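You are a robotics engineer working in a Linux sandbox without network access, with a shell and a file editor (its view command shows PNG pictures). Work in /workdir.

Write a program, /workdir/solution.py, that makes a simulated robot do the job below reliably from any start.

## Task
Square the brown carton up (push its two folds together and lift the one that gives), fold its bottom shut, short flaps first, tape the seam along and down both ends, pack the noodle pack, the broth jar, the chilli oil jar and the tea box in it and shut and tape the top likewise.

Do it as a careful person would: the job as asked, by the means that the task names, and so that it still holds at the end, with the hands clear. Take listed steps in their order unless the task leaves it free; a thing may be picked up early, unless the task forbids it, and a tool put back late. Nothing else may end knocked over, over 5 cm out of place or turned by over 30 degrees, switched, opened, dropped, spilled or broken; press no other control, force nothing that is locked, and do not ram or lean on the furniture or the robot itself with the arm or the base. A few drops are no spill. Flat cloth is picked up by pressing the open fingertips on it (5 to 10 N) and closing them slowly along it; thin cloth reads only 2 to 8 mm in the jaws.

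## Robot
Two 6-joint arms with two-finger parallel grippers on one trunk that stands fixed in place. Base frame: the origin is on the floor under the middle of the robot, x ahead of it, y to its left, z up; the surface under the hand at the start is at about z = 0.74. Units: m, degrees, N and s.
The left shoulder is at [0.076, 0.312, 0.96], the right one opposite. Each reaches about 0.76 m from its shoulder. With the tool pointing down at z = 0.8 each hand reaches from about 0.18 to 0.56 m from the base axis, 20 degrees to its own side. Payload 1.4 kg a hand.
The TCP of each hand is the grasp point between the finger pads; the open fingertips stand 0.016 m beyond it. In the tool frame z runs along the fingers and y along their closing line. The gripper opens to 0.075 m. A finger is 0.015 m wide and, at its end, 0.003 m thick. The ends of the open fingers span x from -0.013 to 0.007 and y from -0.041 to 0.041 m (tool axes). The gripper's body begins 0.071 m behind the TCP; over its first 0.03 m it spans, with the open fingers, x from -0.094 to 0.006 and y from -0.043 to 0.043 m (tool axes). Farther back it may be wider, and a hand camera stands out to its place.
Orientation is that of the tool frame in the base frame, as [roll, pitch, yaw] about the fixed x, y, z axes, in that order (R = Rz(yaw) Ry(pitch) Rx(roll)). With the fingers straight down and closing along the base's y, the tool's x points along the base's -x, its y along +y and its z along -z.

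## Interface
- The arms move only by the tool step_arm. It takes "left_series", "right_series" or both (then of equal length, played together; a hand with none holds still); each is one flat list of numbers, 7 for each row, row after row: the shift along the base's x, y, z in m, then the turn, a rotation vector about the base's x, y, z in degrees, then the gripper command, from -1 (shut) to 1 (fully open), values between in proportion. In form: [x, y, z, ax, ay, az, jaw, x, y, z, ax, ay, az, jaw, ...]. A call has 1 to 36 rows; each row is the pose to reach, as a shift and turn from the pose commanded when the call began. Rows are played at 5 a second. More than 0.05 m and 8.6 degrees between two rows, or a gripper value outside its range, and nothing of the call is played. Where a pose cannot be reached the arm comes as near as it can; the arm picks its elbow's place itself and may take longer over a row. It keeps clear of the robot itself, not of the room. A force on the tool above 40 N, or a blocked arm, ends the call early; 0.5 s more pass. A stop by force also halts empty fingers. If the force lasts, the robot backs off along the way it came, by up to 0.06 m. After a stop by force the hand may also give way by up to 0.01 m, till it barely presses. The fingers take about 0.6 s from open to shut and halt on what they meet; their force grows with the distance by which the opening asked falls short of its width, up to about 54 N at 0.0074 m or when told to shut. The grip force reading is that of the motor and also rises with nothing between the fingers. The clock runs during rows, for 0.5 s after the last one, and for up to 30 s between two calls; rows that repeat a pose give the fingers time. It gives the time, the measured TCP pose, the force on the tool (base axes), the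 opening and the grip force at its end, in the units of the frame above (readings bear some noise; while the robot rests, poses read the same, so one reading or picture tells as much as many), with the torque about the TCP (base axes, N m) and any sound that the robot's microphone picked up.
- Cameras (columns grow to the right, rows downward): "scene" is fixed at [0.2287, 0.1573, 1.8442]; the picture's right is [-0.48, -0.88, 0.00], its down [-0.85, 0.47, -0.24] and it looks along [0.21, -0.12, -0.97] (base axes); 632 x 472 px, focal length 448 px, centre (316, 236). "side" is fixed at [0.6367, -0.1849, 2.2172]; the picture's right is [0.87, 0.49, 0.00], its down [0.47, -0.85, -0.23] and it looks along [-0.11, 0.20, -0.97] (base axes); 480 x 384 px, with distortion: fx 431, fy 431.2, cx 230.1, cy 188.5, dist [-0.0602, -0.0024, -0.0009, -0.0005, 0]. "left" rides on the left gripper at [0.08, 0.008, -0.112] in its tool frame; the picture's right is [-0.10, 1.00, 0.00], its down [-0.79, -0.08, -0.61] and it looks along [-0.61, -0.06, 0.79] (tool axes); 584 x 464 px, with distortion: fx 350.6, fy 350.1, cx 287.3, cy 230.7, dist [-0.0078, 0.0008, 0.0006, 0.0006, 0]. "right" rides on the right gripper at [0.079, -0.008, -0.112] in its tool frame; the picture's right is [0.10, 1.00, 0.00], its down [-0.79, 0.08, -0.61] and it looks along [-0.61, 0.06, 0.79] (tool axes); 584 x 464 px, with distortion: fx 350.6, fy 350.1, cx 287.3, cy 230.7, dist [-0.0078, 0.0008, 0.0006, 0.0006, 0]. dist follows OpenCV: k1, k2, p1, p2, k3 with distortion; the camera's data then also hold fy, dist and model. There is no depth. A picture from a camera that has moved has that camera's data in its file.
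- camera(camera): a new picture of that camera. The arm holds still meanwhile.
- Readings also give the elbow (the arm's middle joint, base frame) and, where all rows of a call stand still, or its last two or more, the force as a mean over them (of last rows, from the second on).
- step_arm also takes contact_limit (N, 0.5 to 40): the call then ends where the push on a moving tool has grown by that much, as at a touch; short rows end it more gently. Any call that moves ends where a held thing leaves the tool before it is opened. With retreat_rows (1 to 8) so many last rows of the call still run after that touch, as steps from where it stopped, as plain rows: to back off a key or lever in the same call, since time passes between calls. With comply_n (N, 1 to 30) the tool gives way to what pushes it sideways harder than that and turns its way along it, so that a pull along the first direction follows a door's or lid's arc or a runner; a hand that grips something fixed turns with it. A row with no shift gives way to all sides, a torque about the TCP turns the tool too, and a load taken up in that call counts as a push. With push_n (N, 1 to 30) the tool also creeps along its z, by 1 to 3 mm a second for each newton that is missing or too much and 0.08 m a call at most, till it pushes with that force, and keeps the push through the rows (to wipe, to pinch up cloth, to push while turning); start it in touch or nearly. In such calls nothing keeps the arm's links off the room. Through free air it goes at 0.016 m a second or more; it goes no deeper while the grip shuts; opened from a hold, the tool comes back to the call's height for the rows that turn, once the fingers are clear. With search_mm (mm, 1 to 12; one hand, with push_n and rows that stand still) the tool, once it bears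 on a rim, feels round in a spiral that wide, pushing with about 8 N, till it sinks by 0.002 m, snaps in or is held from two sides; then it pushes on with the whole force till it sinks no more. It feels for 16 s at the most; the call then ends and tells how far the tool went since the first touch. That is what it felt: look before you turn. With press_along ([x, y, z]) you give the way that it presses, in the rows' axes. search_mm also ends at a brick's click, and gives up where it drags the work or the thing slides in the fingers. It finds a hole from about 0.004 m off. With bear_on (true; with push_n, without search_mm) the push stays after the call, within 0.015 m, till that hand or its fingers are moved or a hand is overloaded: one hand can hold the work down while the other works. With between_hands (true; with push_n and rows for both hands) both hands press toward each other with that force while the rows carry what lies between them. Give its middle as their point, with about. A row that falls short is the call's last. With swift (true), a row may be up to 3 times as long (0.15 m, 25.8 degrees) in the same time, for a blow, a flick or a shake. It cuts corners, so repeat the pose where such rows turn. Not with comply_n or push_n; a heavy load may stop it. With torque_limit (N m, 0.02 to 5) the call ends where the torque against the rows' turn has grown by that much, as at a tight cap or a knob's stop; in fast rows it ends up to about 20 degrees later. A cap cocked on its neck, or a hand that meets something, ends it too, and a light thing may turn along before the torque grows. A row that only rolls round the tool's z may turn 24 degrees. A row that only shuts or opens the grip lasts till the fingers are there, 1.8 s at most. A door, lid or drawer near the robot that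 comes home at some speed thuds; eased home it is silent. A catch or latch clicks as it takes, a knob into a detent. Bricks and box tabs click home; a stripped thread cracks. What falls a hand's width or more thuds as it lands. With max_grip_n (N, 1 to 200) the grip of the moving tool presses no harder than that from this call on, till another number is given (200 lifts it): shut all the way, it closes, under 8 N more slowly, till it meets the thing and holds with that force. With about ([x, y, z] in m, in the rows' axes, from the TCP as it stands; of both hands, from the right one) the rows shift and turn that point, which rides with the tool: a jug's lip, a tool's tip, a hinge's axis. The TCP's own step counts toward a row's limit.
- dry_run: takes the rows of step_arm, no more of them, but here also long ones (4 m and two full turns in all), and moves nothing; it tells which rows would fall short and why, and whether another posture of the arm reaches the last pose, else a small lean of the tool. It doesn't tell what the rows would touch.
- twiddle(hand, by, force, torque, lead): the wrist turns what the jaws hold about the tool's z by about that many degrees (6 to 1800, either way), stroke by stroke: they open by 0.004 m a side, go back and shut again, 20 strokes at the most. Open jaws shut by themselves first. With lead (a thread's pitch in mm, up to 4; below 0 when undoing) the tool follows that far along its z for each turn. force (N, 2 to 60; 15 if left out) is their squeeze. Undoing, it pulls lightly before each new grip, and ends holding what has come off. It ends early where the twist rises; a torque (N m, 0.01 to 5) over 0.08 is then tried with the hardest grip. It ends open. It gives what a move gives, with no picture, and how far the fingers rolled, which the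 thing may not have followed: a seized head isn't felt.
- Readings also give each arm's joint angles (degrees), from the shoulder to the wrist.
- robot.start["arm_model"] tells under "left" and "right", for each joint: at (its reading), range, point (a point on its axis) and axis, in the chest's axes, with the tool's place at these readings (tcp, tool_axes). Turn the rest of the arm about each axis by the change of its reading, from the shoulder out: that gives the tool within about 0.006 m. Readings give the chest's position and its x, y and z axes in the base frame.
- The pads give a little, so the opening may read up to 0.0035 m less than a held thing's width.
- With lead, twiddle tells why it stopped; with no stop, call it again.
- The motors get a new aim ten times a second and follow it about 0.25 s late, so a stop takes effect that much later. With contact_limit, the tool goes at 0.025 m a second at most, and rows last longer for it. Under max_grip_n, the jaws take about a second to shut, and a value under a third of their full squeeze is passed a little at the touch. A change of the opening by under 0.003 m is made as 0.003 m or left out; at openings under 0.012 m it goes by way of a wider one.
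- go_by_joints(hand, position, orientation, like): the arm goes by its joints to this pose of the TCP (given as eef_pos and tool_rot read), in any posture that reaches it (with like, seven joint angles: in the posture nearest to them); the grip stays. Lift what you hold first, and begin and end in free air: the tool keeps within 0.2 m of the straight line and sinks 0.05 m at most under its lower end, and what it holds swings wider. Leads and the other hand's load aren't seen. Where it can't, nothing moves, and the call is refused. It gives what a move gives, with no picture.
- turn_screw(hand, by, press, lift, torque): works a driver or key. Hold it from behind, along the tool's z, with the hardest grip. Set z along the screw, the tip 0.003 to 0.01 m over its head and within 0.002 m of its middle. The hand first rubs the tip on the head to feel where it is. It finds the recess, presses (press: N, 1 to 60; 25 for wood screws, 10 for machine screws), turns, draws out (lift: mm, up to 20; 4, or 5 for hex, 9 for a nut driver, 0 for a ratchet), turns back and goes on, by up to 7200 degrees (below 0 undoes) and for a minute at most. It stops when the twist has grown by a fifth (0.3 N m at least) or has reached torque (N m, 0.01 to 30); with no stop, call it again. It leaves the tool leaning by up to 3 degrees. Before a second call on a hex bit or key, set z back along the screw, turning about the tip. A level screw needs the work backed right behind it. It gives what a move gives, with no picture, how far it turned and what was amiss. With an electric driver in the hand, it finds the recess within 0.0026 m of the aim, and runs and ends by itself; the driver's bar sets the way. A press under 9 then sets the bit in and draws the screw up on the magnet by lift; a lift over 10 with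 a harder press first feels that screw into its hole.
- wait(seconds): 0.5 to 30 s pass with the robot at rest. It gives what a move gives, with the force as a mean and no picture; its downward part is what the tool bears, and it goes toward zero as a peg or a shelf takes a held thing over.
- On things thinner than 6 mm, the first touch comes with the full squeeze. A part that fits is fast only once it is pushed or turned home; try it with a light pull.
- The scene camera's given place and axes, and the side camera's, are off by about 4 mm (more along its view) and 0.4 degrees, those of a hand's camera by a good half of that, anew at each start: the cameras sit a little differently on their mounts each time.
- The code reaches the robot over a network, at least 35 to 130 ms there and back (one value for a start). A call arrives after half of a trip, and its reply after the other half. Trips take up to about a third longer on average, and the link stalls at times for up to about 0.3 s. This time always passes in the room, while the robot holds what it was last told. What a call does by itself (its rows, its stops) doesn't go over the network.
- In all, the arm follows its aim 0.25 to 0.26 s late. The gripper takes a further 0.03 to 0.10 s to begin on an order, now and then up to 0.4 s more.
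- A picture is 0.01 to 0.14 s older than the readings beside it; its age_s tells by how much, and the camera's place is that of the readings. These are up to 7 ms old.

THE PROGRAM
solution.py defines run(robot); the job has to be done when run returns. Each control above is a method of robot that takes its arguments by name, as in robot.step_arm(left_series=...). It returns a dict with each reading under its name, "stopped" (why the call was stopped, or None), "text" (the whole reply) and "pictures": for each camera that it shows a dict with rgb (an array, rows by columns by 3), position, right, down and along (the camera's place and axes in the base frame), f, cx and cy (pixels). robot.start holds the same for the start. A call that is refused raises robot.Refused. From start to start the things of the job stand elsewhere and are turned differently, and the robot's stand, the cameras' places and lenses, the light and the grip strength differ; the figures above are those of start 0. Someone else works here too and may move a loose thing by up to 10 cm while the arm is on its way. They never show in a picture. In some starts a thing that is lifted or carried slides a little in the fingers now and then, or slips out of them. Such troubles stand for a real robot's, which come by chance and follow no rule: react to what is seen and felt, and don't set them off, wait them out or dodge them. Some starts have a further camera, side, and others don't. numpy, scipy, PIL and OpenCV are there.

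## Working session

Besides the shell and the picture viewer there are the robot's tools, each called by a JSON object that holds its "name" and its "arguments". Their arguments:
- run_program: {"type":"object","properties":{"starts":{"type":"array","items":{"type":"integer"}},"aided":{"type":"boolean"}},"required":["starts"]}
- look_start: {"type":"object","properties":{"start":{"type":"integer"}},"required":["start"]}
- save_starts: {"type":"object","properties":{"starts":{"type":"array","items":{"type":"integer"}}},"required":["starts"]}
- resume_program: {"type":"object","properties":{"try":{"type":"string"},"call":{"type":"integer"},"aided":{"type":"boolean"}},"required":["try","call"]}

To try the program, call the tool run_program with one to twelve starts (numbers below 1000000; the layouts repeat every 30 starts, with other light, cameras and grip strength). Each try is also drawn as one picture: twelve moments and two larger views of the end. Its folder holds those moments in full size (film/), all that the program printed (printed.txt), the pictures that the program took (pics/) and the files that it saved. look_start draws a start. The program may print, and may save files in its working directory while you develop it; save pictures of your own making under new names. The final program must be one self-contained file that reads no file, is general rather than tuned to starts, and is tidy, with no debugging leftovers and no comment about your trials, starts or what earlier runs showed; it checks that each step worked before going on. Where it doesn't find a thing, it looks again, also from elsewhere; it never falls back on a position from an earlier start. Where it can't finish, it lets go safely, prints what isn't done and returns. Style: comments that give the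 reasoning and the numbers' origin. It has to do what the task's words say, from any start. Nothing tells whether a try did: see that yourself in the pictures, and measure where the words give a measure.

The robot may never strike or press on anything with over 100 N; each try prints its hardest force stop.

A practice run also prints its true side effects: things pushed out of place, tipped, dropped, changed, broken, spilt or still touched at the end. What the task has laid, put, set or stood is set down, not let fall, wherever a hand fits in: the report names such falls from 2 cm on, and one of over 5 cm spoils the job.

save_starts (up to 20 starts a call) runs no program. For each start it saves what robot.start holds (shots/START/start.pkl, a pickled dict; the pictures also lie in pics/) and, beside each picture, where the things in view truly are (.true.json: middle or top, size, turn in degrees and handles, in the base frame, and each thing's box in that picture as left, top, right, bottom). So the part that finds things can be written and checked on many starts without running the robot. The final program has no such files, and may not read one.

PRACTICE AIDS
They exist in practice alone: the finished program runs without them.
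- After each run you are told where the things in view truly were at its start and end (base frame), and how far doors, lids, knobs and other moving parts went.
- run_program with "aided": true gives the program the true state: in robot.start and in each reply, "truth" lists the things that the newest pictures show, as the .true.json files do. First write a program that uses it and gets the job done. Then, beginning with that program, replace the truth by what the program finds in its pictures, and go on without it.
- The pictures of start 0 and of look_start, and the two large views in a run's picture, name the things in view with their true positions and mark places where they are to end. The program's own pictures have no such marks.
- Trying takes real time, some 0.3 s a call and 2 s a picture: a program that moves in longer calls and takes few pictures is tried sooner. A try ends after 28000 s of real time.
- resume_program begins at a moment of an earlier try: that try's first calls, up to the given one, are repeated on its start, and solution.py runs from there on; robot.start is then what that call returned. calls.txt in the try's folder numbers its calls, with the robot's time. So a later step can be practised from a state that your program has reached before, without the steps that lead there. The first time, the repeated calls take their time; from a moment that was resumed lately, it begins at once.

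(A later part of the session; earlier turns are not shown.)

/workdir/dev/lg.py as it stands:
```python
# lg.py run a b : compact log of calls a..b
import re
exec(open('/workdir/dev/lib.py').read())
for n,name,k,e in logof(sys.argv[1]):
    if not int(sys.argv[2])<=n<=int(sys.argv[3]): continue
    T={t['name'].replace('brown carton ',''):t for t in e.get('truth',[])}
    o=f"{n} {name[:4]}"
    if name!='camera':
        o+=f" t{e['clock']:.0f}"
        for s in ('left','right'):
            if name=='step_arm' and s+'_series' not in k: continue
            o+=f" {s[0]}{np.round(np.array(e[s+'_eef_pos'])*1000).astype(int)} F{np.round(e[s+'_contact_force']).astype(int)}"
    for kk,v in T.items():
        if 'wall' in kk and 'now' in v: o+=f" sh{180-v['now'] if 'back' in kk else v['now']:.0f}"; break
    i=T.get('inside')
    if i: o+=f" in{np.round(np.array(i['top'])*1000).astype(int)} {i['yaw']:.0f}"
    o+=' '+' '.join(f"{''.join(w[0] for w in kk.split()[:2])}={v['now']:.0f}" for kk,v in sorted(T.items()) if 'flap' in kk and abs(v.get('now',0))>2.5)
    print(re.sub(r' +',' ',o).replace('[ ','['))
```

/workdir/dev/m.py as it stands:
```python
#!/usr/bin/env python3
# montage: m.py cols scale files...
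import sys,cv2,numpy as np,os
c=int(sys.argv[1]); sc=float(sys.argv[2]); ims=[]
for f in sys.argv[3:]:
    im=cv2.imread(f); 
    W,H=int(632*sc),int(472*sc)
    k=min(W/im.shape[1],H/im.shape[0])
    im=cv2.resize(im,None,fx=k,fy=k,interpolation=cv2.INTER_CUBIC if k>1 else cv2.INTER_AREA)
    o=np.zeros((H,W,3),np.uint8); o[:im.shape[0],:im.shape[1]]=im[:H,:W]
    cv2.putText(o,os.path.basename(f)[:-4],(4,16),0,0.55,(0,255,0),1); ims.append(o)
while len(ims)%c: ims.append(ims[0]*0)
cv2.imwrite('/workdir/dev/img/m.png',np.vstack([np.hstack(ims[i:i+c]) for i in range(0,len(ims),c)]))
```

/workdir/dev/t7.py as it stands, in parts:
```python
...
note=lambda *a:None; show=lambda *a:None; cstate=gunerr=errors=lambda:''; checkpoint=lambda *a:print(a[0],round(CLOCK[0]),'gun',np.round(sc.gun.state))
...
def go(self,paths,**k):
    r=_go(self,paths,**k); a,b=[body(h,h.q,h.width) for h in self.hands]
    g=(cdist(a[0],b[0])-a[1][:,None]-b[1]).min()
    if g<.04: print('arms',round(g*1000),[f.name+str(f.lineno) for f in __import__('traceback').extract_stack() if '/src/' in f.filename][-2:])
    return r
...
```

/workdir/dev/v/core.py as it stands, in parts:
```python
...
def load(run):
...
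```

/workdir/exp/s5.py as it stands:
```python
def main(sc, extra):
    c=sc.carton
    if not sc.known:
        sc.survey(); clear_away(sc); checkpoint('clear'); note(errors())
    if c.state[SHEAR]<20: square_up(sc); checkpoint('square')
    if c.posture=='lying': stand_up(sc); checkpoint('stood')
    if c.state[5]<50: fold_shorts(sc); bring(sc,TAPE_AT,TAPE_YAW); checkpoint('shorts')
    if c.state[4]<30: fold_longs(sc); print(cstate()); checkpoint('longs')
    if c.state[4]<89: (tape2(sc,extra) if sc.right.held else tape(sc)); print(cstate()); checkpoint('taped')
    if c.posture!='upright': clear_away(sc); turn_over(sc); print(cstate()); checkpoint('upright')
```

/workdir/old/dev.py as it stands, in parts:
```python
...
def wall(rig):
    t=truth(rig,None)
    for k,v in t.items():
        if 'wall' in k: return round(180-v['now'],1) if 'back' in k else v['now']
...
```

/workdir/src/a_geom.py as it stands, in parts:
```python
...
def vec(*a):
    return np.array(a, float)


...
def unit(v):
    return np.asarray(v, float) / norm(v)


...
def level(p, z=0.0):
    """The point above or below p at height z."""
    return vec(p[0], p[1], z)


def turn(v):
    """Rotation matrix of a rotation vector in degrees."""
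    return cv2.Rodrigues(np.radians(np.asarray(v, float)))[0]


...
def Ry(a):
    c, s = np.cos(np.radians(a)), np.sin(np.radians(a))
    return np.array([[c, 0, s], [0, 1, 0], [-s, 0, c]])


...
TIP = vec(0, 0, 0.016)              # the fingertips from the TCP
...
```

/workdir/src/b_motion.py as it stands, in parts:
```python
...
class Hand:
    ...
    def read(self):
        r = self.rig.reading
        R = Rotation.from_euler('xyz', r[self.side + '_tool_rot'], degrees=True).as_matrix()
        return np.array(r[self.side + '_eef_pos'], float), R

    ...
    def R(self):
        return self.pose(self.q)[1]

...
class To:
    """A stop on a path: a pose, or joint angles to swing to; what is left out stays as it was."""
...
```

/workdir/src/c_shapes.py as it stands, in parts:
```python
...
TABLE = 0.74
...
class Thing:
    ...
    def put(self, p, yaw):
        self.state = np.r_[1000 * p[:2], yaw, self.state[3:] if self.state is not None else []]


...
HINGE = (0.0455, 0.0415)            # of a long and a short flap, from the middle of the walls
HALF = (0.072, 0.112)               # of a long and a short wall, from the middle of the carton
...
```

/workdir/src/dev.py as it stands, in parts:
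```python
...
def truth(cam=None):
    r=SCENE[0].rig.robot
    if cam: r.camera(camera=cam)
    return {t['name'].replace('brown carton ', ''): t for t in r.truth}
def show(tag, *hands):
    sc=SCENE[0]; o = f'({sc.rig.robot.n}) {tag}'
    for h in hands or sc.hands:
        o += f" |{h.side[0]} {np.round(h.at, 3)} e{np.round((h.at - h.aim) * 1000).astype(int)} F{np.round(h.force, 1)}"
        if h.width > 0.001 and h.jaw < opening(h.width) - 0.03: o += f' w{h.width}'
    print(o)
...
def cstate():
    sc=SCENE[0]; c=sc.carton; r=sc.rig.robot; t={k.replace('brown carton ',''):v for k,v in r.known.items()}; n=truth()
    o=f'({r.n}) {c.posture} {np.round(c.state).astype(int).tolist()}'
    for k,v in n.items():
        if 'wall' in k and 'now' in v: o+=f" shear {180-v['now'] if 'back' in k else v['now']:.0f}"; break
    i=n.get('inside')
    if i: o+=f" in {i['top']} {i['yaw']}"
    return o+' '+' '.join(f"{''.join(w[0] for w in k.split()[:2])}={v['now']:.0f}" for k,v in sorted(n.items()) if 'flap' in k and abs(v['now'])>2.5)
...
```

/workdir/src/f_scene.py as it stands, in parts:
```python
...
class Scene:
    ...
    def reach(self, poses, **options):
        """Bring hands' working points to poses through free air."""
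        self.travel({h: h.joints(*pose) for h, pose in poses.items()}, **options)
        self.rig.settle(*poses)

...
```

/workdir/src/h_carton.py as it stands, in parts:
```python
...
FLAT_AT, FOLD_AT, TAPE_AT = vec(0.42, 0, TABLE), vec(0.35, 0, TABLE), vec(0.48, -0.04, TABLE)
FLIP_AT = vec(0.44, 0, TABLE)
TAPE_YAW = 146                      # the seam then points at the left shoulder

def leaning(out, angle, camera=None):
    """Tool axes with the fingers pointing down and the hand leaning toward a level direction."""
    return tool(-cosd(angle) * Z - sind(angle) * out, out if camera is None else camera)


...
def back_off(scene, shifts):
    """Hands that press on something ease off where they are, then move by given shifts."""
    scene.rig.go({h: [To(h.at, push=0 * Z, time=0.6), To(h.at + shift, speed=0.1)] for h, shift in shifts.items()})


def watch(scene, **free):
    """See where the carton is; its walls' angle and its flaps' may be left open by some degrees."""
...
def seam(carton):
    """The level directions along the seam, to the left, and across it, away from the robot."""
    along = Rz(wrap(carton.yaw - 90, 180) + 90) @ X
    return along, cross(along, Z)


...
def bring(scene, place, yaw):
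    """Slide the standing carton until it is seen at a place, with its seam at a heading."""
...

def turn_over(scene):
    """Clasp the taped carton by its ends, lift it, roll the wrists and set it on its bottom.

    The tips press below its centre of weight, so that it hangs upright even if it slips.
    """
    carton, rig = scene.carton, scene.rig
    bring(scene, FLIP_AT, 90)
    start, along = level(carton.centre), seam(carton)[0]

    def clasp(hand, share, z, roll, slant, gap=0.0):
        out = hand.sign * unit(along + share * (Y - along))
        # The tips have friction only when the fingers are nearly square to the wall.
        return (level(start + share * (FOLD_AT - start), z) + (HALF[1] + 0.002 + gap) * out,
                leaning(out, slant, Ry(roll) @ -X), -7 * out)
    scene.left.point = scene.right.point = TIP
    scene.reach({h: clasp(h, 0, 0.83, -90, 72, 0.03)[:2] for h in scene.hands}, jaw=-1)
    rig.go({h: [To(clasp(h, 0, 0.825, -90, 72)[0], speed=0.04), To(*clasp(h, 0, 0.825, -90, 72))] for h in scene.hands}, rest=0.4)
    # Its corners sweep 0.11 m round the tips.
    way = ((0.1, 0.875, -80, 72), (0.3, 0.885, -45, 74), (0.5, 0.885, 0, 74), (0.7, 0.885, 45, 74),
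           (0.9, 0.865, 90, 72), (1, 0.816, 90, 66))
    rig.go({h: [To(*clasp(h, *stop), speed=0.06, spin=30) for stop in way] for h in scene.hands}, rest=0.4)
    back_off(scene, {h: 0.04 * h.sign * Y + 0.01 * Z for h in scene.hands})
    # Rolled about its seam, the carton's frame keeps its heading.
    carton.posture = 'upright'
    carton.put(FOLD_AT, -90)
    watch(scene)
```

```bash
cd /workdir; python3 - <<'E'
s=open('src/h_carton.py').read()
s=s[:s.index('def turn_over(scene):')]
s=s.replace("FLIP_AT = vec(0.44, 0, TABLE)\n","")
s+='''def quarter_turn(scene):
    """Clasp the carton by its end walls, lift it, roll the wrists and set it on its next face.

    The tips have friction only while they are nearly square to the wall and their camera side
    leads, which holds for a quarter of a turn.
    """
    carton, rig = scene.carton, scene.rig
    along, across = seam(carton)
    lying = carton.posture == 'lying'
    # Near its centre of weight, and just high enough for the hands' bodies to clear the table.
    offset = 0.011 * across + 0.01 * Z if lying else -0.022 * Z
    start = carton.centre + offset
    end = level(FOLD_AT, TABLE + (HINGE[0] if lying else HALF[0])) + turn(-90 * along) @ offset

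    def clasp(hand, share, z, roll, slant, gap=0.0):
        out = hand.sign * unit(along + share * (Y - along))
        return (level(start + share * (end - start), z) + (HALF[1] + 0.002 + gap) * out,
                leaning(out, slant, Ry(roll) @ -X), -7 * out)
    scene.left.point = scene.right.point = TIP
    scene.reach({h: clasp(h, 0, start[2], 90, 71, 0.03)[:2] for h in scene.hands}, jaw=-1)
    rig.go({h: [To(clasp(h, 0, start[2], 90, 71)[0], speed=0.04), To(*clasp(h, 0, start[2], 90, 71))] for h in scene.hands}, rest=0.4)
    # Its corners sweep 0.12 m round the tips.
    way = ((0.1, 0.865, 85, 75), (0.5, 0.875, 45, 77), (1, 0.85, 5, 78), (1, end[2] - 0.003, 0, 78))
    rig.go({h: [To(*clasp(h, *stop), speed=0.05, spin=30) for stop in way] for h in scene.hands}, rest=0.4)
    note(cstate())
    back_off(scene, {h: 0.04 * h.sign * Y + 0.01 * Z for h in scene.hands})
    carton.posture = 'upright' if lying else 'lying'
    carton.put(FOLD_AT, -90)


def turn_over(scene):
    bring(scene, FOLD_AT, 90)
    for _ in range(2):
        quarter_turn(scene)
        watch(scene)
'''
open('src/h_carton.py','w').write(s)
E
cat dev/t7.py; ./mk s5.py 067 taped; OMP_NUM_THREADS=1 python3 dev/t7.py s5.py 067_start0 taped | tail; cat src/g_handle.py
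```

```text
exec(open('/workdir/dev/sim.py').read())
note=lambda *a:None; show=lambda *a:None; cstate=gunerr=errors=lambda:''; checkpoint=lambda *a:print(a[0],round(CLOCK[0]),'gun',np.round(sc.gun.state))
sc=ckof(sys.argv[2],sys.argv[3]); print(sc.carton.state)
_go=Rig.go
def go(self,paths,**k):
    r=_go(self,paths,**k); a,b=[body(h,h.q,h.width) for h in self.hands]
    g=(cdist(a[0],b[0])-a[1][:,None]-b[1]).min()
    if g<.04: print('arms',round(g*1000),[f.name+str(f.lineno) for f in __import__('traceback').extract_stack() if '/src/' in f.filename][-2:])
    return r
Rig.go=go
exec(open('/workdir/exp/'+sys.argv[1]).read())
main(sc,None); report(10)
resume 067_start0 233
[475.662 -37.267 -35.956  90.     90.     90.     90.     90.      0.      0.      0.      0.   ]

upright 61 gun [ 440. -420.  -20.]
t 61 {('travel', 61, 'l'): 10, ('back_off', 21, 'l'): 9, ('quarter_turn', 232, 'l'): 9}
# ---------------------------------------------------------------- picking and placing

# The gun in its own axes: the roller, its centre of weight, and the handle just behind the roll.
ROLLER, GUN_WEIGHT, HANDLE = vec(0.141, -0.05, 0), vec(0.012, -0.005, 0.005), vec(-0.05, -0.0174, 0.004)


def compose(a, b):
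    return a[0] + a[1] @ b[0], a[1] @ b[1]


def inverse(a):
    return -a[1].T @ a[0], a[1].T


class Grasp:
    """A pose of the TCP in a thing's axes, with the width between the jaws there."""

    def __init__(self, p, R, width, spare=0.03):
        self.pose, self.width, self.open = (p, R), width, min(0.075, width + spare)


def grasps(thing):
    """The ways to take a thing by two of its sides, the steepest first."""
    if thing.name == 'tape gun':
        return [Grasp(HANDLE - back * X, tool(Ry(-tilt) @ -Z, side * X), 0.022) for back in (0, 0.025)
                for tilt in (10, 15, 25, 35, 42) for side in (-1, 1)]
    found = []
    for tilt in sorted(range(-165, 181, 15), key=abs) + [22, -22, 38, -38, 52, -52]:
        fingers = Ry(-tilt) @ -Z
        # The TCP goes 18 mm in from where the fingers' line enters the thing.
        depth = (thing.size / 2 / np.maximum(abs(fingers), 1e-6)).min() - 0.018
        found += [Grasp(-depth * fingers, tool(fingers, side * cross(fingers, Y)), thing.size[1]) for side in (1, -1)]
    # At the end of its reach the hand lies so flat that only a grip near the top keeps the camera up.
    edge = vec(-0.008 if not thing.period else 0.018 - thing.size[0] / 2, 0, thing.size[2] / 2 - 0.01)
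    return found + [Grasp(edge, tool(Ry(-tilt) @ -Z, -X), thing.size[1]) for tilt in (45, 50, 55, 59, 62)]


def alike(thing, pose, askew=(0,)):
    """The poses in which a thing looks the same as in a given one, or is askew by some degrees."""
    return [(pose[0], Rz(b) @ pose[1] @ Rz(a)) for a in np.arange(0, 360, thing.period or 10) for b in askew]


def ease(room, pose, grasp, touching=False):
    """Degrees of slack with which a hand takes a thing at a pose, comes and goes; 0 if it cannot."""
    p, R = compose(pose, grasp.pose)
    if R[2, 2] > -0.4 or abs(R[2, 1]) > 0.3:
        return 0
    joints = []
    for there in (p, p - 0.05 * R[:, 2], p + 0.03 * Z):
        joints.append(room.hand.solve(there, R))
        if slack(joints[-1]) < (4 if there is p else -4):
            return 0
    if not touching and any((room.gaps(q, grasp.open) < (0.008, 0.03, 0.005)).any() for q in joints[:2]):
        return 0
    return slack(joints[0])


def easiest(room, poses, grasp):
    return max(((ease(room, pose, grasp), pose) for pose in poses), key=lambda e: e[0])


def places(scene, thing, side, avoid=()):
    """Free upright poses on one side of the table, within the bounds that the stand leaves."""
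    solids = [Solid(p) for p in scene.parts(thing)]
    for x, y in itertools.product(np.arange(0.28, 0.68, 0.02), side * np.arange(0.2, 0.5, 0.02)):
        for yaw in np.arange(0, thing.period or 1, 10):
            pose = vec(x, y, TABLE + thing.size[2] / 2), Rz(yaw)
            points = placed([thing.dots], *pose)[0]
            low, high = points.min(0), points.max(0)
            if (low[0] > 0.245 and high[0] < 0.69 and low[1] > scene.sides[0] + 0.01 and high[1] < scene.sides[1] - 0.01
                    and all(s.gap(points, 0) > 0.003 for s in avoid)
                    and all(s.gap(points, 0) > 0.03 for s in solids if (s.low < high + 0.03).all() and (s.high > low - 0.03).all())):
                yield pose


def beyond(thing):
    """The leaflet is at least this far, if a hand keeps to the robot's side of a thing."""
    return max(0.66, np.vstack(thing.parts())[:, 0].max() + 0.03)


def plan_move(scene, hand, thing, goals):
    """For the first of some goals that can be reached: the pose taken, the grasp, the pose left."""
    room, starts = scene.room(hand, thing, back=beyond(thing)), []
    # Where no square grip is in reach, the shutting jaws turn a packet toward themselves.
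    for askew in [(0,)] + [(-a, a) for a in (10, 20, 28) if thing.period in (90, 180)]:
        starts = starts or [(grasp, pose) for grasp in grasps(thing)
                            for merit, pose in [easiest(room, alike(thing, thing.pose(), askew), grasp)] if merit]
    for goal in goals if starts else ():
        for grasp, start in starts:
            merit, end = easiest(room, alike(thing, goal), grasp)
            if merit:
                return start, grasp, end
    return None


def plan_staging(scene, hand, thing, wanted, near, area):
    """A move to a place outside an area and near a point, where the thing can be taken as wanted."""
    room = scene.room(hand, thing)
    spots = sorted(places(scene, thing, hand.sign, area), key=lambda pose: norm(pose[0][:2] - near))
    return plan_move(scene, hand, thing, (spot for spot in spots if not wanted
                                          or any(easiest(room, alike(thing, spot), g)[0] > 12 for g in wanted)))


def pick(scene, hand, thing, pose, grasp):
    """Take a thing and lift it; False if it has to be planned anew, because it was not there."""
    hand.point = TCP
    p, R = compose(pose, grasp.pose)
    scene.reach({hand: (p - 0.05 * R[:, 2], R)}, jaw=opening(0.075 if thing.size[1] < 0.06 else grasp.open),
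                back=beyond(thing))
    # A last look from close by tells where it is against the fingers, and whether it was moved.
    before, yaw = thing.centre, thing.yaw
    fit = scene.follow(thing, [scene.shoot(scene.cameras[hand.side], thing)], thing.spread)
    if fit.good:
        thing.state = fit.state
    else:
        scene.locate(thing)
    turned = wrap(thing.yaw - yaw, thing.period) if thing.period else 0
    if norm(thing.centre - before) > 0.015 or abs(turned) > 10:
        return False
    pose = thing.centre, Rz(turned) @ pose[1]
    p, R = compose(pose, grasp.pose)
    hand.go(To(p - 0.04 * R[:, 2], R, jaw=opening(grasp.open)), To(p, speed=0.08))
    scene.rig.settle(hand)
    # The gun needs the hardest grip against its overhang; packets and jars need little.
    hand.go(To(jaw=-1, time=1.0), rest=0.4, max_grip_n=200 if thing is scene.gun else 12)
    if not grasp.width - 0.012 < hand.width < grasp.width + 0.005:
        hand.go(To(jaw=opening(grasp.open), time=0.8), To(p - 0.05 * R[:, 2]))
        return False
    # Shutting centres the thing between the jaws.
    centre, axes = compose(inverse(hand.tcp), pose)
    nominal = inverse(grasp.pose)
    thing.grip = vec(centre[0], nominal[0][1], centre[2]), nominal[1]
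    hand.held = thing
    hand.load = thing.weight, compose(thing.grip, (GUN_WEIGHT if thing is scene.gun else TCP, np.eye(3)))[0]
    hand.go(To(p + 0.03 * Z, speed=0.06))
    if not hand.holds:
        raise Slipped
    return True


def forget_load(hand):
    if hand.held:
        hand.held.grip = None
    hand.held, hand.load = None, (0.0, TCP)


def release(scene, hand, pose, width):
    """Set down what the hand holds, just below it, and open the jaws to a width."""
    thing, (p, R) = hand.held, compose(pose, inverse(hand.held.grip))
    hand.go(To(p + 0.006 * Z, R, speed=0.06), To(p, push=-1.5 * Z, speed=0.03), rest=0.4)
    if not hand.holds:
        raise Slipped
    thing.rest = np.eye(3)
    thing.put(pose[0], heading(pose[1][:, 0]))
    forget_load(hand)
    hand.go(To(hand.at, push=0 * Z, time=0.4), To(jaw=opening(width), time=0.6), rest=0.4)


def put_down(scene, hand, pose, grasp, back=0.66):
    hand.point = TCP
    p, R = compose(pose, inverse(hand.held.grip))
    scene.reach({hand: (p + 0.03 * Z, R)}, back=back)
    release(scene, hand, pose, grasp.open)
    hand.go(To(p - 0.05 * R[:, 2] + 0.01 * Z, speed=0.1))


def retrying(scene, hand, thing, step):
    """Repeat a step with a thing until it says that it is done; find the thing anew after a mishap."""
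    for _ in range(8):
        try:
            if step():
                return
        except (Slipped, Lost):
            forget_load(hand)
            hand.point = TCP
            hand.go(To(hand.aim + 0.03 * Z, push=0 * Z, jaw=1))
            scene.rest(hand)
            scene.find([thing], [scene.shoot(c) for c in scene.fixed + [scene.cameras[hand.side]]], [hand])
    raise Stuck(f'the {thing.name} cannot be handled')


def carry_out(scene, hand, thing, plan):
    start, grasp, end = plan
    back = beyond(thing)
    if not pick(scene, hand, thing, start, grasp):
        return False
    put_down(scene, hand, end, grasp, back=max(back, placed([thing.dots], *end)[0][:, 0].max() + 0.03))
    return True


def plan_pick(scene, hand, thing, wanted):
    room = scene.room(hand, thing, back=beyond(thing))
    return next(((pose, grasp) for grasp in wanted
                 for merit, pose in [easiest(room, alike(thing, thing.pose()), grasp)] if merit), None)


def take(scene, hand, thing, wanted, near, area=()):
    """Get a thing into the hand in a wanted grasp, setting it down near a point first if need be."""
    plan = plan_pick(scene, hand, thing, wanted)
    if plan:
        return pick(scene, hand, thing, *plan)
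    plan = plan_staging(scene, hand, thing, wanted, near, area)
    if not plan:
        raise Stuck(f'the {thing.name} is out of reach')
    carry_out(scene, hand, thing, plan)
    return False


def hand_for(scene, thing):
    """The packets stand on the left, the jars and the gun on the right."""
    return scene.left if thing.period in (90, 180) else scene.right


def work_area(scene):
    """Where carton and hands will go: squared and turned over, swung round, taped, and pulled in."""
    carton, heights = scene.carton, (0.6, 0.9)
    area = [block((0.18, 0.56), (-0.365, 0.365), heights), drum(*FLAT_AT[:2], heights, 0.47),
            drum(0.6, -0.125, heights, 0.2), drum(*TAPE_AT[:2], heights, 0.34)]
    if carton.state[SHEAR] < 20:
        corners = np.vstack(carton.parts()) - carton.centre
        area.append(np.vstack([level(c, z) + 1.1 * corners for c in (carton.centre, FLAT_AT) for z in heights]))
    return [Solid(part) for part in area]


def packing_grasps(thing):
    """From above and shallow, so that the hand fits into the carton; packets with a lean for reach."""
    return [Grasp((thing.size[2] / 2 - 0.005) * Z, tool(Ry(-tilt) @ -Z, -X), thing.size[1])
            for tilt in {0: (0, 4), 90: (5, 10), 180: (10, 15)}[thing.period]]


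def plan_aside(scene, thing, area):
    hand = hand_for(scene, thing)
    if thing is scene.gun:
        return plan_staging(scene, hand, thing, [], vec(0.42, -0.45), area)
    # Best is a place near the robot, from which it can later be taken from straight above.
    near = vec(0.3, 0.45 * hand.sign)
    return (plan_staging(scene, hand, thing, packing_grasps(thing), near, area)
            or plan_staging(scene, hand, thing, [], near, area))


def clear_away(scene):
    """Move the things that stand where the carton will be worked on to the sides."""
    area = work_area(scene)

    def in_the_way(thing):
        return any(s.gap(placed([thing.dots], *thing.pose())[0], 0) < -0.008 for s in area)
    for _ in range(12):
        things = sorted(filter(in_the_way, scene.goods), key=lambda t: t.centre[0])
        things = [scene.gun] * in_the_way(scene.gun) + things
        if not things:
            return
        thing = next((t for t in things if plan_aside(scene, t, area)), None)
        if not thing:
            raise Stuck(f'there is no room for the {things[0].name}')

        def step():
            plan = plan_aside(scene, thing, area)
            return not plan or carry_out(scene, hand_for(scene, thing), thing, plan)
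        retrying(scene, hand_for(scene, thing), thing, step)
    raise Stuck('the table cannot be cleared')
```

{"name": "resume_program", "arguments": {"try": "runs/067_start0", "call": 233, "aided": true}}

```text
start 0: the program ran to its end; ended at 595 s after 41 calls; force stops 0; side effects: none; picture: runs/068_start0/film.png
truly, at the start (base frame, m): brown carton middle [0.494, 0.032, 0.742], turned -79.0 degrees; noodle pack middle [0.526, 0.315, 0.761], turned 98.0 degrees; brown carton inside top [0.455, 0.024, 0.813], turned -79.0 degrees; broth jar middle [0.611, -0.252, 0.773], turned -84.0 degrees; chilli oil jar middle [0.682, -0.185, 0.769], turned -12.0 degrees; tea box middle [0.739, 0.296, 0.77], turned -172.0 degrees; red tape gun middle [0.588, -0.437, 0.769], turned -8.0 degrees; brown carton right bottom flap middle [0.453, -0.16, 0.744], turned to -0.0 degrees (shut 90.0, open 0.0); brown carton back bottom flap middle [0.441, -0.121, 0.751], turned to 0.0 degrees (shut 90.0, open 0.0)
truly, at the end (base frame, m): brown carton middle [0.331, -0.002, 0.742], turned -91.0 degrees; noodle pack middle [0.298, 0.428, 0.761], turned -90.0 degrees; broth jar middle [0.611, -0.252, 0.773], turned -84.0 degrees; chilli oil jar middle [0.294, -0.461, 0.769], turned -142.0 degrees; tea box middle [0.739, 0.296, 0.77], turned -172.0 degrees; brown carton left wall middle [0.333, 0.112, 0.814], turned to 92.0 degrees (shut 90.0, open 0.0); brown carton right wall middle [0.33, -0.111, 0.814], turned to 92.0 degrees (shut 90.0, open 0.0); brown carton left top flap middle [0.41, 0.111, 0.814], turned to 0.3 degrees (shut 90.0, open 0.0); brown carton right top flap middle [0.407, -0.112, 0.814], turned to -0.0 degrees (shut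 90.0, open 0.0); brown carton right bottom flap middle [0.293, -0.075, 0.812], turned to 97.8 degrees (shut 90.0, open 0.0); brown carton back bottom flap middle [0.286, 0.004, 0.85], turned to 90.6 degrees (shut 90.0, open 0.0); brown carton front bottom flap middle [0.286, -0.001, 0.777], turned to 90.6 degrees (shut 90.0, open 0.0); brown carton back wall middle [0.331, 0.003, 0.885], turned to 88.0 degrees (shut 90.0, open 0.0); brown carton back top flap middle [0.413, 0.002, 0.885], turned to 1.3 degrees (shut 90.0, open 0.0); brown carton front top flap middle [0.413, -0.003, 0.743], turned to 1.3 degrees (shut 90.0, open 0.0); red tape gun middle [0.439, -0.418, 0.769], turned -21.0 degrees
truly, parts that move: brown carton right bottom flap turns from 90 (shut) to 0 (open) degrees: -0 at the start, -0 to 99.1 on the way, 97.8 at the end; brown carton back bottom flap turns from 90 (shut) to 0 (open) degrees: 0 at the start, 0 to 90.6 on the way, 90.6 at the end; brown carton front top flap turns from 90 (shut) to 0 (open) degrees: 1.9 at the start, 0.4 to 1.9 on the way, 1.3 at the end; brown carton front bottom flap turns from 90 (shut) to 0 (open) degrees: 53.1 at the start, 53.1 to 90.7 on the way, 90.6 at the end; brown carton right top flap turns from 90 (shut) to 0 (open) degrees: -0 at the start, -0 to -0 on the way, -0 at the end; brown carton right wall turns from 90 (shut) to 0 (open) degrees: 92.5 at the start, 92 to 92.5 on the way, 92 at the end; brown carton left top flap turns from 90 (shut) to 0 (open) degrees: 0.3 at the start, 0.3 to 0.3 on the way, 0.3 at the end; brown carton left bottom flap turns from 90 (shut) to 0 (open) degrees: 98.6 at the start, 97.4 to 98.6 on the way, 97.4 at the end
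(274) upright [358, 1, -91, 90, 90, 90, 90, 90, 0, 0, 0, 0] shear 92 bb=91 fb=91
== upright call 274 t=595 cpu=4
```

```bash
cd /workdir; python3 dev/lg.py 068_start0 253 274; grep -v '^gun' runs/068_start0/notes.txt | cut -c1-200; python3 dev/m.py 4 0.6 runs/068_start0/film/0[89]*.png runs/068_start0/film/10*.png runs/068_start0/c026*.jpg runs/068_start0/c027*.jpg
```

```text
253 step t548 l[403 116 879] F[-7 2 0] r[304 -116 884] F[4 -1 0] sh92 in[354 -4 896] -89 bb=91 fb=91 lb=98 rb=99
254 step t550 l[429 143 893] F[-8 0 0] r[281 -142 902] F[3 2 2] sh92 in[354 -4 896] -88 bb=91 fb=91 lb=98 rb=99
255 came sh92 in[354 -4 896] -88 bb=91 fb=91 lb=98 rb=99
256 came sh92 in[354 -4 896] -88 bb=91 fb=91 lb=98 rb=99
257 step t559 l[334 216 907] F[1 -1 1] r[306 -169 892] F[-4 2 2] sh92 in[354 -4 896] -88 bb=91 fb=91 lb=98 rb=99
258 step t564 l[345 158 840] F[0 1 3] r[357 -154 834] F[-1 1 3] sh92 in[354 -4 896] -88 bb=91 fb=91 lb=98 rb=99
259 step t565 l[348 160 840] F[-2 -3 2] r[352 -156 834] F[2 -1 -3] sh92 in[354 -4 896] -88 bb=91 fb=91 lb=98 rb=99
260 step t566 r[353 -154 836] F[-1 -1 -3] sh92 in[354 -4 896] -88 bb=91 fb=91 lb=98 rb=99
261 step t567 r[356 -155 836] F[-1 0 -1] sh92 in[354 -4 896] -88 bb=91 fb=91 lb=98 rb=99
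262 step t570 l[344 130 843] F[0 8 -4] r[352 -126 833] F[0 -7 -3] sh92 in[353 -3 896] -89 bb=91 fb=91 lb=98 rb=99
263 step t575 l[375 129 854] F[-4 4 10] r[375 -125 846] F[-3 -4 9] sh92 in[364 -4 896] -92 bb=91 fb=91 lb=98 rb=99
264 step t577 l[377 168 866] F[-5 -4 2] r[376 -165 859] F[-5 4 3] sh92 in[363 -4 896] -92 bb=91 fb=91 lb=98 rb=99
265 came sh92 in[363 -4 896] -92 bb=91 fb=91 lb=98 rb=99
266 came sh92 in[363 -4 896] -92 bb=91 fb=91 lb=98 rb=99
267 step t582 l[347 159 831] F[0 0 2] r[337 -155 825] F[1 -1 3] sh92 in[363 -4 896] -92 bb=91 fb=91 lb=98 rb=99
268 step t583 l[349 159 829] F[-1 1 -3] r[342 -156 826] F[0 1 -3] sh92 in[363 -4 896] -92 bb=91 fb=91 lb=98 rb=99
269 step t584 r[340 -155 826] F[3 -2 -4] sh92 in[363 -4 896] -92 bb=91 fb=91 lb=98 rb=99
270 step t587 l[347 130 830] F[2 9 -5] r[339 -126 825] F[2 -8 -5] sh92 in[363 -4 896] -92 bb=91 fb=91 lb=98 rb=99
271 step t593 l[340 128 801] F[-4 7 5] r[340 -124 800] F[-5 -6 6] sh92 bb=91 fb=91 lb=98 rb=98
272 step t595 l[344 168 811] F[-2 -3 2] r[340 -164 810] F[-4 4 4] sh92 in[292 -1 813] -91 bb=91 fb=91 lb=97 rb=98
273 came sh92 bb=91 fb=91 lb=97 rb=98
274 came sh92 bb=91 fb=91
(248) bottom up [476, -38, -36, 90, 90, 90, 90, 90, 0, 0, 0, 0] shear 92 in [0.48, -0.042, 0.896] -36.0 bb=91 fb=91 lb=98 rb=99 sup 0.94 n388 d[1.  1.  0.2 0. ]
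(256) bottom up [351, 0, -88, 90, 90, 90, 90, 90, 0, 0, 0, 0] shear 92 in [0.354, -0.004, 0.896] -88.0 bb=91 fb=91 lb=98 rb=99 sup 0.92 n343 d[1.  1.  0.2 0. ]
(263) bottom up [351, 0, -88, 90, 90, 90, 90, 90, 0, 0, 0, 0] shear 92 in [0.364, -0.004, 0.896] -92.0 bb=91 fb=91 lb=98 rb=99
(266) lying [333, 0, -91, 90, 90, 90, 90, 90, 0, 0, 0, 0] shear 92 in [0.363, -0.004, 0.896] -92.0 bb=91 fb=91 lb=98 rb=99 sup 0.69 n223 d[1.1 1.1 0.3 0. ]
(271) lying [333, 0, -91, 90, 90, 90, 90, 90, 0, 0, 0, 0] shear 92 bb=91 fb=91 lb=98 rb=98
(274) upright [358, 1, -91, 90, 90, 90, 90, 90, 0, 0, 0, 0] shear 92 bb=91 fb=91 sup 0.63 n219 d[1.  1.1 0.3 0. ]
```

View /workdir/dev/img/m.png

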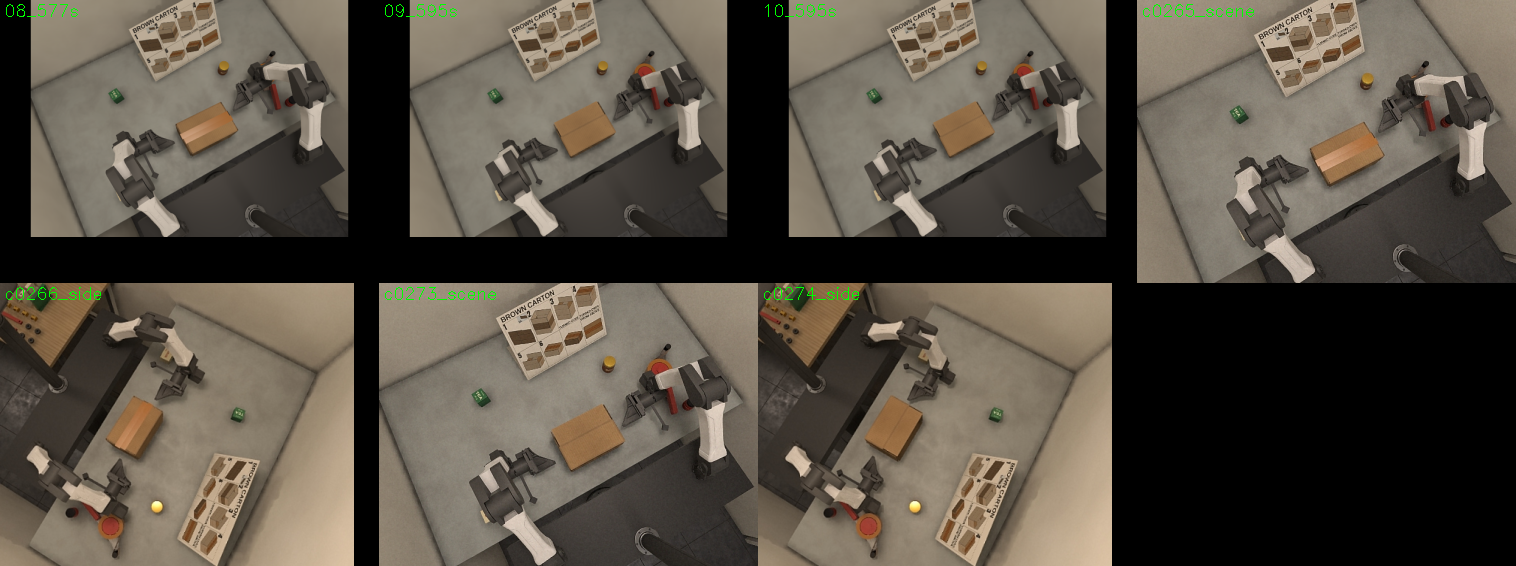

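```bash
cd /workdir; python3 - <<'E'
s=open('mk').read()
s=s.replace("    for f in sorted(glob.glob(f'/workdir/runs/{run}*/ck_{ck}.pkl')):","""    if ck[0]=='@':
        e=[e for k,name,a,e in pickle.load(open(glob.glob(f'/workdir/runs/{run}*/log.pkl')[0],'rb')) if k==int(ck[1:])][0]
        R.append(pickle.dumps((int(ck[1:]),e['scene'],None)).hex())
    for f in sorted(glob.glob(f'/workdir/runs/{run}*/ck_{ck}.pkl')):""")
open('mk','w').write(s)
E
cat > exp/q1.py <<'E'
def main(sc, extra):
    carton,rig=sc.carton,sc.rig; watch(sc)
    along, across = seam(carton); start=carton.centre-.022*Z
    def clasp(hand, z, roll, slant, gap=0.0):
        out = hand.sign * along
        return (level(start, z) + (HALF[1] + 0.002 + gap) * out, leaning(out, slant, Ry(roll) @ -X), -7 * out)
    def st(tag):
        t=truth(); o=tag
        for h,w in zip(sc.hands,('left wall','right wall')):
            if w in t: o+=f" {h.side[0]} wall {np.round(1000*vec(*t[w]['centre'])).astype(int)} ax {t[w]['axis']}"
            o+=f" tip {np.round(1000*h.at).astype(int)} F{np.round(h.force,1)}"
        note(o, t.get('inside',{}).get('top'))
    sc.left.point = sc.right.point = TIP
    sc.reach({h: clasp(h, start[2], 90, 71, 0.03)[:2] for h in sc.hands}, jaw=-1)
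    rig.go({h: [To(clasp(h, start[2], 90, 71)[0], speed=0.04), To(*clasp(h, start[2], 90, 71))] for h in sc.hands}, rest=0.4); st('clasp')
    for stop in ((.845,90,72),(.855,88,73),(.865,85,75),(.87,70,76),(.875,55,77),(.875,45,77),(.865,30,78),(.855,15,78),(.85,5,78)):
        rig.go({h: [To(*clasp(h, *stop), speed=0.05, spin=30)] for h in sc.hands}, rest=0); st(str(stop))
        if stop[1] in (85,45): truth('right')
E
./mk q1.py 068 @256
```

```text
(no output)
```

{"name": "resume_program", "arguments": {"try": "runs/068_start0", "call": 256, "aided": true}}

```text
start 0: the program ran to its end; ended at 581 s after 19 calls; force stops 0; side effects: kit carton right is still touched; kit carton left is still touched; picture: runs/069_start0/film.png
truly, at the start (base frame, m): brown carton middle [0.494, 0.032, 0.742], turned -79.0 degrees; noodle pack middle [0.526, 0.315, 0.761], turned 98.0 degrees; brown carton inside top [0.455, 0.024, 0.813], turned -79.0 degrees; broth jar middle [0.611, -0.252, 0.773], turned -84.0 degrees; chilli oil jar middle [0.682, -0.185, 0.769], turned -12.0 degrees; tea box middle [0.739, 0.296, 0.77], turned -172.0 degrees; red tape gun middle [0.588, -0.437, 0.769], turned -8.0 degrees; brown carton right bottom flap middle [0.453, -0.16, 0.744], turned to -0.0 degrees (shut 90.0, open 0.0); brown carton back bottom flap middle [0.441, -0.121, 0.751], turned to 0.0 degrees (shut 90.0, open 0.0)
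truly, at the end (base frame, m): brown carton middle [0.28, -0.002, 0.85], turned -91.0 degrees; noodle pack middle [0.298, 0.428, 0.761], turned -90.0 degrees; brown carton inside top [0.343, -0.003, 0.903], turned -91.0 degrees; broth jar middle [0.611, -0.252, 0.773], turned -84.0 degrees; chilli oil jar middle [0.294, -0.461, 0.769], turned -142.0 degrees; tea box middle [0.739, 0.296, 0.77], turned -172.0 degrees; brown carton left wall middle [0.352, 0.111, 0.864], turned to 92.0 degrees (shut 90.0, open 0.0); brown carton right wall middle [0.348, -0.112, 0.864], turned to 92.0 degrees (shut 90.0, open 0.0); brown carton left bottom flap middle [0.346, 0.076, 0.9], turned to 98.5 degrees (shut 90.0, open 0.0); brown carton right bottom flap middle [0.341, -0.077, 0.899], turned to 98.9 degrees (shut 90.0, open 0.0); brown carton left top flap middle [0.367, 0.111, 0.788], turned to 0.3 degrees (shut 90.0, open 0.0); brown carton right top flap middle [0.363, -0.113, 0.788], turned to -0.0 degrees (shut 90.0, open 0.0); brown carton back bottom flap middle [0.377, 0.002, 0.915], turned to 90.6 degrees (shut 90.0, open 0.0); brown carton back wall middle [0.421, 0.001, 0.877], turned to 88.0 degrees (shut 90.0, open 0.0); brown carton front bottom flap middle [0.306, -0.002, 0.902], turned to 90.6 degrees (shut 90.0, open 0.0); brown carton back top flap middle [0.435, 0.0, 0.797], turned to 0.9 degrees (shut 90.0, open 0.0)
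truly, parts that move: brown carton right bottom flap turns from 90 (shut) to 0 (open) degrees: -0 at the start, -0 to 99.1 on the way, 98.9 at the end; brown carton back bottom flap turns from 90 (shut) to 0 (open) degrees: 0 at the start, 0 to 90.6 on the way, 90.6 at the end; brown carton front top flap turns from 90 (shut) to 0 (open) degrees: 1.4 at the start, 1.2 to 1.4 on the way, 1.2 at the end; brown carton front bottom flap turns from 90 (shut) to 0 (open) degrees: 90.6 at the start, 90.6 to 90.6 on the way, 90.6 at the end; brown carton left bottom flap turns from 90 (shut) to 0 (open) degrees: 98.5 at the start, 98.5 to 98.5 on the way, 98.5 at the end; brown carton right wall turns from 90 (shut) to 0 (open) degrees: 92 at the start, 92 to 92 on the way, 92 at the end; brown carton right top flap turns from 90 (shut) to 0 (open) degrees: -0 at the start, -0 to -0 on the way, -0 at the end; brown carton left wall turns from 90 (shut) to 0 (open) degrees: 92 at the start, 92 to 92 on the way, 92 at the end
```

```bash
cd /workdir; cut -c1-260 runs/069_start0/notes.txt; python3 dev/m.py 3 0.8 runs/069_start0/c*right.jpg runs/069_start0/film/11*.png
```

```text
(258) bottom up [351, 0, -88, 90, 90, 90, 90, 90, 0, 0, 0, 0] shear 92 in [0.354, -0.004, 0.896] -88.0 bb=91 fb=91 lb=98 rb=99 sup 0.93 n343 d[1.  1.  0.2 0. ]
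clasp l wall [352 111 856] ax [0.0, 0.0, 1.0] tip [345 116 833] F[ 1.5 -9.8 -0.2] r wall [ 355 -112  856] ax [0.0, 0.0, 1.0] tip [ 354 -114  832] F[0.7 8.1 0. ] [0.353, -0.003, 0.896]
(0.845, 90, 72) l wall [352 111 856] ax [0.0, 0.0, 1.0] tip [345 117 841] F[ 1.4 -9.7  0.5] r wall [ 355 -112  856] ax [0.0, 0.0, 1.0] tip [ 354 -114  843] F[0.5 8.  0.2] [0.353, -0.003, 0.896]
(0.855, 88, 73) l wall [352 111 856] ax [0.0, 0.0, 1.0] tip [347 117 852] F[ 0.8 -9.3  0.4] r wall [ 354 -113  856] ax [0.0, 0.0, 1.0] tip [ 359 -114  854] F[-1.6  6.7  0.5] [0.353, -0.003, 0.896]
(0.865, 85, 75) l wall [354 111 861] ax [-0.04, 0.02, 1.0] tip [348 116 860] F[ 0.3 -8.8  1. ] r wall [ 353 -113  865] ax [-0.04, 0.02, 1.0] tip [ 359 -114  863] F[-1.4  7.   0.6] [0.351, -0.003, 0.903]
(0.87, 70, 76) l wall [354 111 869] ax [-0.21, 0.01, 0.98] tip [350 116 867] F[-0.5 -8.3  0.5] r wall [ 352 -113  870] ax [-0.21, 0.01, 0.98] tip [ 358 -114  869] F[-1.3  6.7  0.3] [0.344, -0.003, 0.908]
(0.875, 55, 77) l wall [352 111 873] ax [-0.31, 0.0, 0.95] tip [349 116 872] F[-0.3 -7.9  0.6] r wall [ 350 -113  873] ax [-0.31, 0.0, 0.95] tip [ 357 -114  874] F[-1.   6.7  0.3] [0.338, -0.003, 0.911]
(0.875, 45, 77) l wall [350 111 874] ax [-0.33, 0.0, 0.94] tip [348 116 874] F[ 0.2 -8.4  0.2] r wall [ 349 -113  874] ax [-0.33, 0.0, 0.94] tip [ 358 -113  876] F[-1.1  6.3  0.1] [0.337, -0.003, 0.911]
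(0.865, 30, 78) l wall [352 111 871] ax [-0.28, 0.0, 0.96] tip [352 116 870] F[-1.6 -7.1 -1.1] r wall [ 349 -113  871] ax [-0.28, 0.0, 0.96] tip [ 359 -113  872] F[-1.3  6.2 -1.2] [0.339, -0.003, 0.909]
(0.855, 15, 78) l wall [351 111 867] ax [-0.23, 0.0, 0.97] tip [352 116 866] F[-1.7 -7.4 -2.5] r wall [ 348 -112  867] ax [-0.23, 0.0, 0.97] tip [ 359 -113  868] F[-0.7  7.1 -2.4] [0.34, -0.003, 0.905]
(0.85, 5, 78) l wall [352 111 864] ax [-0.19, 0.0, 0.98] tip [353 115 863] F[-1.9 -7.3 -3.1] r wall [ 348 -112  864] ax [-0.19, 0.0, 0.98] tip [ 359 -112  865] F[-1.1  6.8 -2.7] [0.343, -0.003, 0.903]
```

View /workdir/dev/img/m.png

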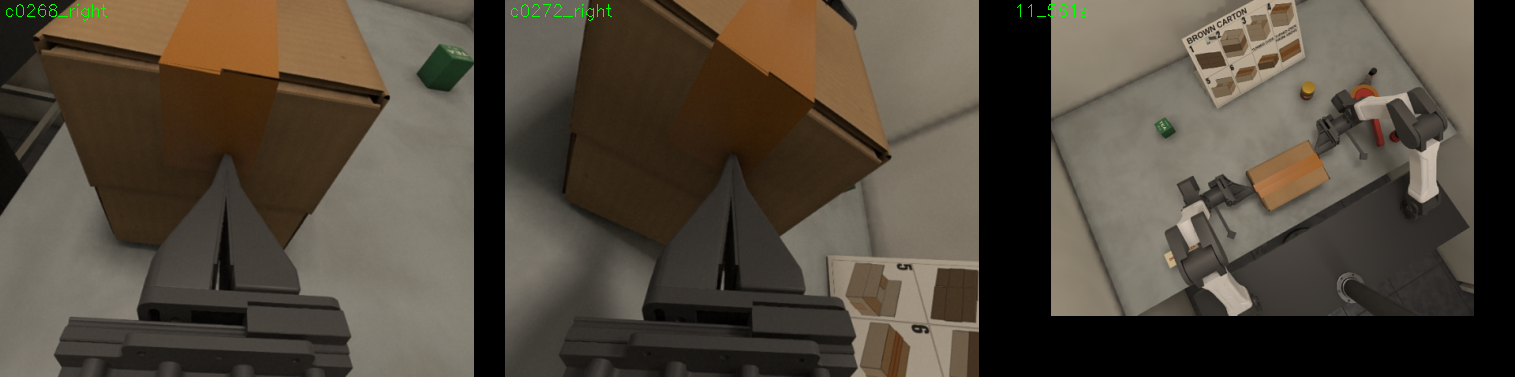

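```bash
cd /workdir; python3 - <<'E'
s=open('src/h_carton.py').read()
s=s[:s.index('def quarter_turn(scene):')]
s+='''def quarter_turn(scene):
    """Clasp the carton by its end walls, lift it, roll the wrists and set it on its next face.

    The tips have friction only within 15 degrees of square to the wall. So flat, the hands clear
    the table for a quarter of a turn.
    """
    carton, rig = scene.carton, scene.rig
    along, across = seam(carton)
    lying = carton.posture == 'lying'
    # Near its centre of weight, and just high enough for the hands' bodies.
    offset = 0.014 * across + 0.016 * Z if lying else -0.02 * Z
    start = carton.centre + offset
    end = level(FOLD_AT, TABLE + (HINGE[0] if lying else HALF[0])) + turn(-90 * along) @ offset

    def clasp(hand, share, z, roll, gap=0.0):
        out = hand.sign * unit(along + share * (Y - along))
        return (level(start + share * (end - start), z) + (HALF[1] + 0.002 + gap) * out,
                leaning(out, np.interp(z, (start[2], 0.86), (78, 81)), Ry(roll) @ -X), -7.5 * out)
    scene.left.point = scene.right.point = TIP
    scene.reach({h: clasp(h, 0, start[2], 90, 0.03)[:2] for h in scene.hands}, jaw=-1)
    rig.go({h: [To(clasp(h, 0, start[2], 90)[0], speed=0.04), To(*clasp(h, 0, start[2], 90))] for h in scene.hands}, rest=0.4)
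    # Its corners sweep 0.12 m round the tips.
    way = ((0.1, 0.875, 88), (0.5, 0.885, 45), (1, 0.86, 0), (1, end[2] - 0.003, -3))
    rig.go({h: [To(*clasp(h, *stop), speed=0.05, spin=30) for stop in way] for h in scene.hands}, rest=0.4)
    note(cstate()); show('down')
    back_off(scene, {h: 0.04 * h.sign * Y + 0.01 * Z for h in scene.hands})
    carton.posture = 'upright' if lying else 'lying'
    carton.put(FOLD_AT, -90)


def turn_over(scene):
    bring(scene, FOLD_AT, 90)
    for _ in range(2):
        quarter_turn(scene)
        watch(scene)
'''
open('src/h_carton.py','w').write(s)
E
./mk s5.py 068 @256; OMP_NUM_THREADS=1 python3 dev/t7.py s5.py 067_start0 taped | tail
```

```text
[475.662 -37.267 -35.956  90.     90.     90.     90.     90.      0.      0.      0.      0.   ]

upright 62 gun [ 440. -420.  -20.]
t 62 {('travel', 61, 'l'): 10, ('back_off', 21, 'l'): 9, ('quarter_turn', 229, 'l'): 9, ('quarter_turn', 232, 'l'): 6, ('quarter_turn', 232, 'r'): 8}
```

{"name": "resume_program", "arguments": {"try": "runs/068_start0", "call": 256, "aided": true}}

```text
start 0: the program ran to its end; ended at 593 s after 19 calls; force stops 0; side effects: none; picture: runs/070_start0/film.png
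truly, at the start (base frame, m): brown carton middle [0.494, 0.032, 0.742], turned -79.0 degrees; noodle pack middle [0.526, 0.315, 0.761], turned 98.0 degrees; brown carton inside top [0.455, 0.024, 0.813], turned -79.0 degrees; broth jar middle [0.611, -0.252, 0.773], turned -84.0 degrees; chilli oil jar middle [0.682, -0.185, 0.769], turned -12.0 degrees; tea box middle [0.739, 0.296, 0.77], turned -172.0 degrees; red tape gun middle [0.588, -0.437, 0.769], turned -8.0 degrees; brown carton right bottom flap middle [0.453, -0.16, 0.744], turned to -0.0 degrees (shut 90.0, open 0.0); brown carton back bottom flap middle [0.441, -0.121, 0.751], turned to 0.0 degrees (shut 90.0, open 0.0)
truly, at the end (base frame, m): brown carton middle [0.427, -0.005, 0.787], turned -89.0 degrees; noodle pack middle [0.298, 0.428, 0.761], turned -90.0 degrees; brown carton inside top [0.355, -0.005, 0.748], turned -89.0 degrees; broth jar middle [0.611, -0.252, 0.773], turned -84.0 degrees; chilli oil jar middle [0.294, -0.461, 0.769], turned -142.0 degrees; tea box middle [0.739, 0.296, 0.77], turned -172.0 degrees; brown carton right wall middle [0.356, -0.115, 0.787], turned to 92.0 degrees (shut 90.0, open 0.0); brown carton left wall middle [0.354, 0.109, 0.787], turned to 92.0 degrees (shut 90.0, open 0.0); brown carton left top flap middle [0.354, 0.109, 0.865], turned to 0.3 degrees (shut 90.0, open 0.0); brown carton right top flap middle [0.356, -0.115, 0.865], turned to -0.0 degrees (shut 90.0, open 0.0); brown carton right bottom flap middle [0.357, -0.079, 0.75], turned to 97.1 degrees (shut 90.0, open 0.0); brown carton left bottom flap middle [0.353, 0.074, 0.75], turned to 97.0 degrees (shut 90.0, open 0.0); brown carton back wall middle [0.283, -0.001, 0.787],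 turned to 88.0 degrees (shut 90.0, open 0.0); brown carton back bottom flap middle [0.319, -0.001, 0.742], turned to 90.6 degrees (shut 90.0, open 0.0); brown carton back top flap middle [0.284, -0.001, 0.869], turned to 0.9 degrees (shut 90.0, open 0.0); brown carton front bottom flap middle [0.391, -0.005, 0.742], turned to 90.6 degrees (shut 90.0, open 0.0)
truly, parts that move: brown carton right bottom flap turns from 90 (shut) to 0 (open) degrees: -0 at the start, -0 to 99 on the way, 97.1 at the end; brown carton back bottom flap turns from 90 (shut) to 0 (open) degrees: 0 at the start, 0 to 90.6 on the way, 90.6 at the end; brown carton left wall turns from 90 (shut) to 0 (open) degrees: 92 at the start, 92 to 92 on the way, 92 at the end; brown carton right wall turns from 90 (shut) to 0 (open) degrees: 92 at the start, 92 to 92 on the way, 92 at the end; brown carton left bottom flap turns from 90 (shut) to 0 (open) degrees: 98.5 at the start, 97 to 98.5 on the way, 97 at the end; brown carton left top flap turns from 90 (shut) to 0 (open) degrees: 0.3 at the start, 0.3 to 0.3 on the way, 0.3 at the end; brown carton back wall turns from 90 (shut) to 0 (open) degrees: 88 at the start, 88 to 88 on the way, 88 at the end; brown carton right top flap turns from 90 (shut) to 0 (open) degrees: -0 at the start, -0 to -0 on the way, -0 at the end
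(263) down |l [0.371 0.115 0.811] e[1 0 2] F[-0.4 -7.5 -0.4] |r [ 0.372 -0.112  0.81 ] e[2 1 1] F[-0.9  6.2 -0.1]
(272) down |l [0.334 0.113 0.8  ] e[ 0 -1  3] F[-0.1 -7.1 -0.7] |r [ 0.337 -0.115  0.796] e[ 3 -1  0] F[-0.7  7.5  0.1]
(275) upright [352, 0, -90, 90, 90, 90, 90, 90, 0, 0, 0, 0] shear 92 in [0.355, -0.005, 0.748] -89.0 bb=91 fb=91 lb=97 rb=97
== upright call 275 t=593 cpu=2
```

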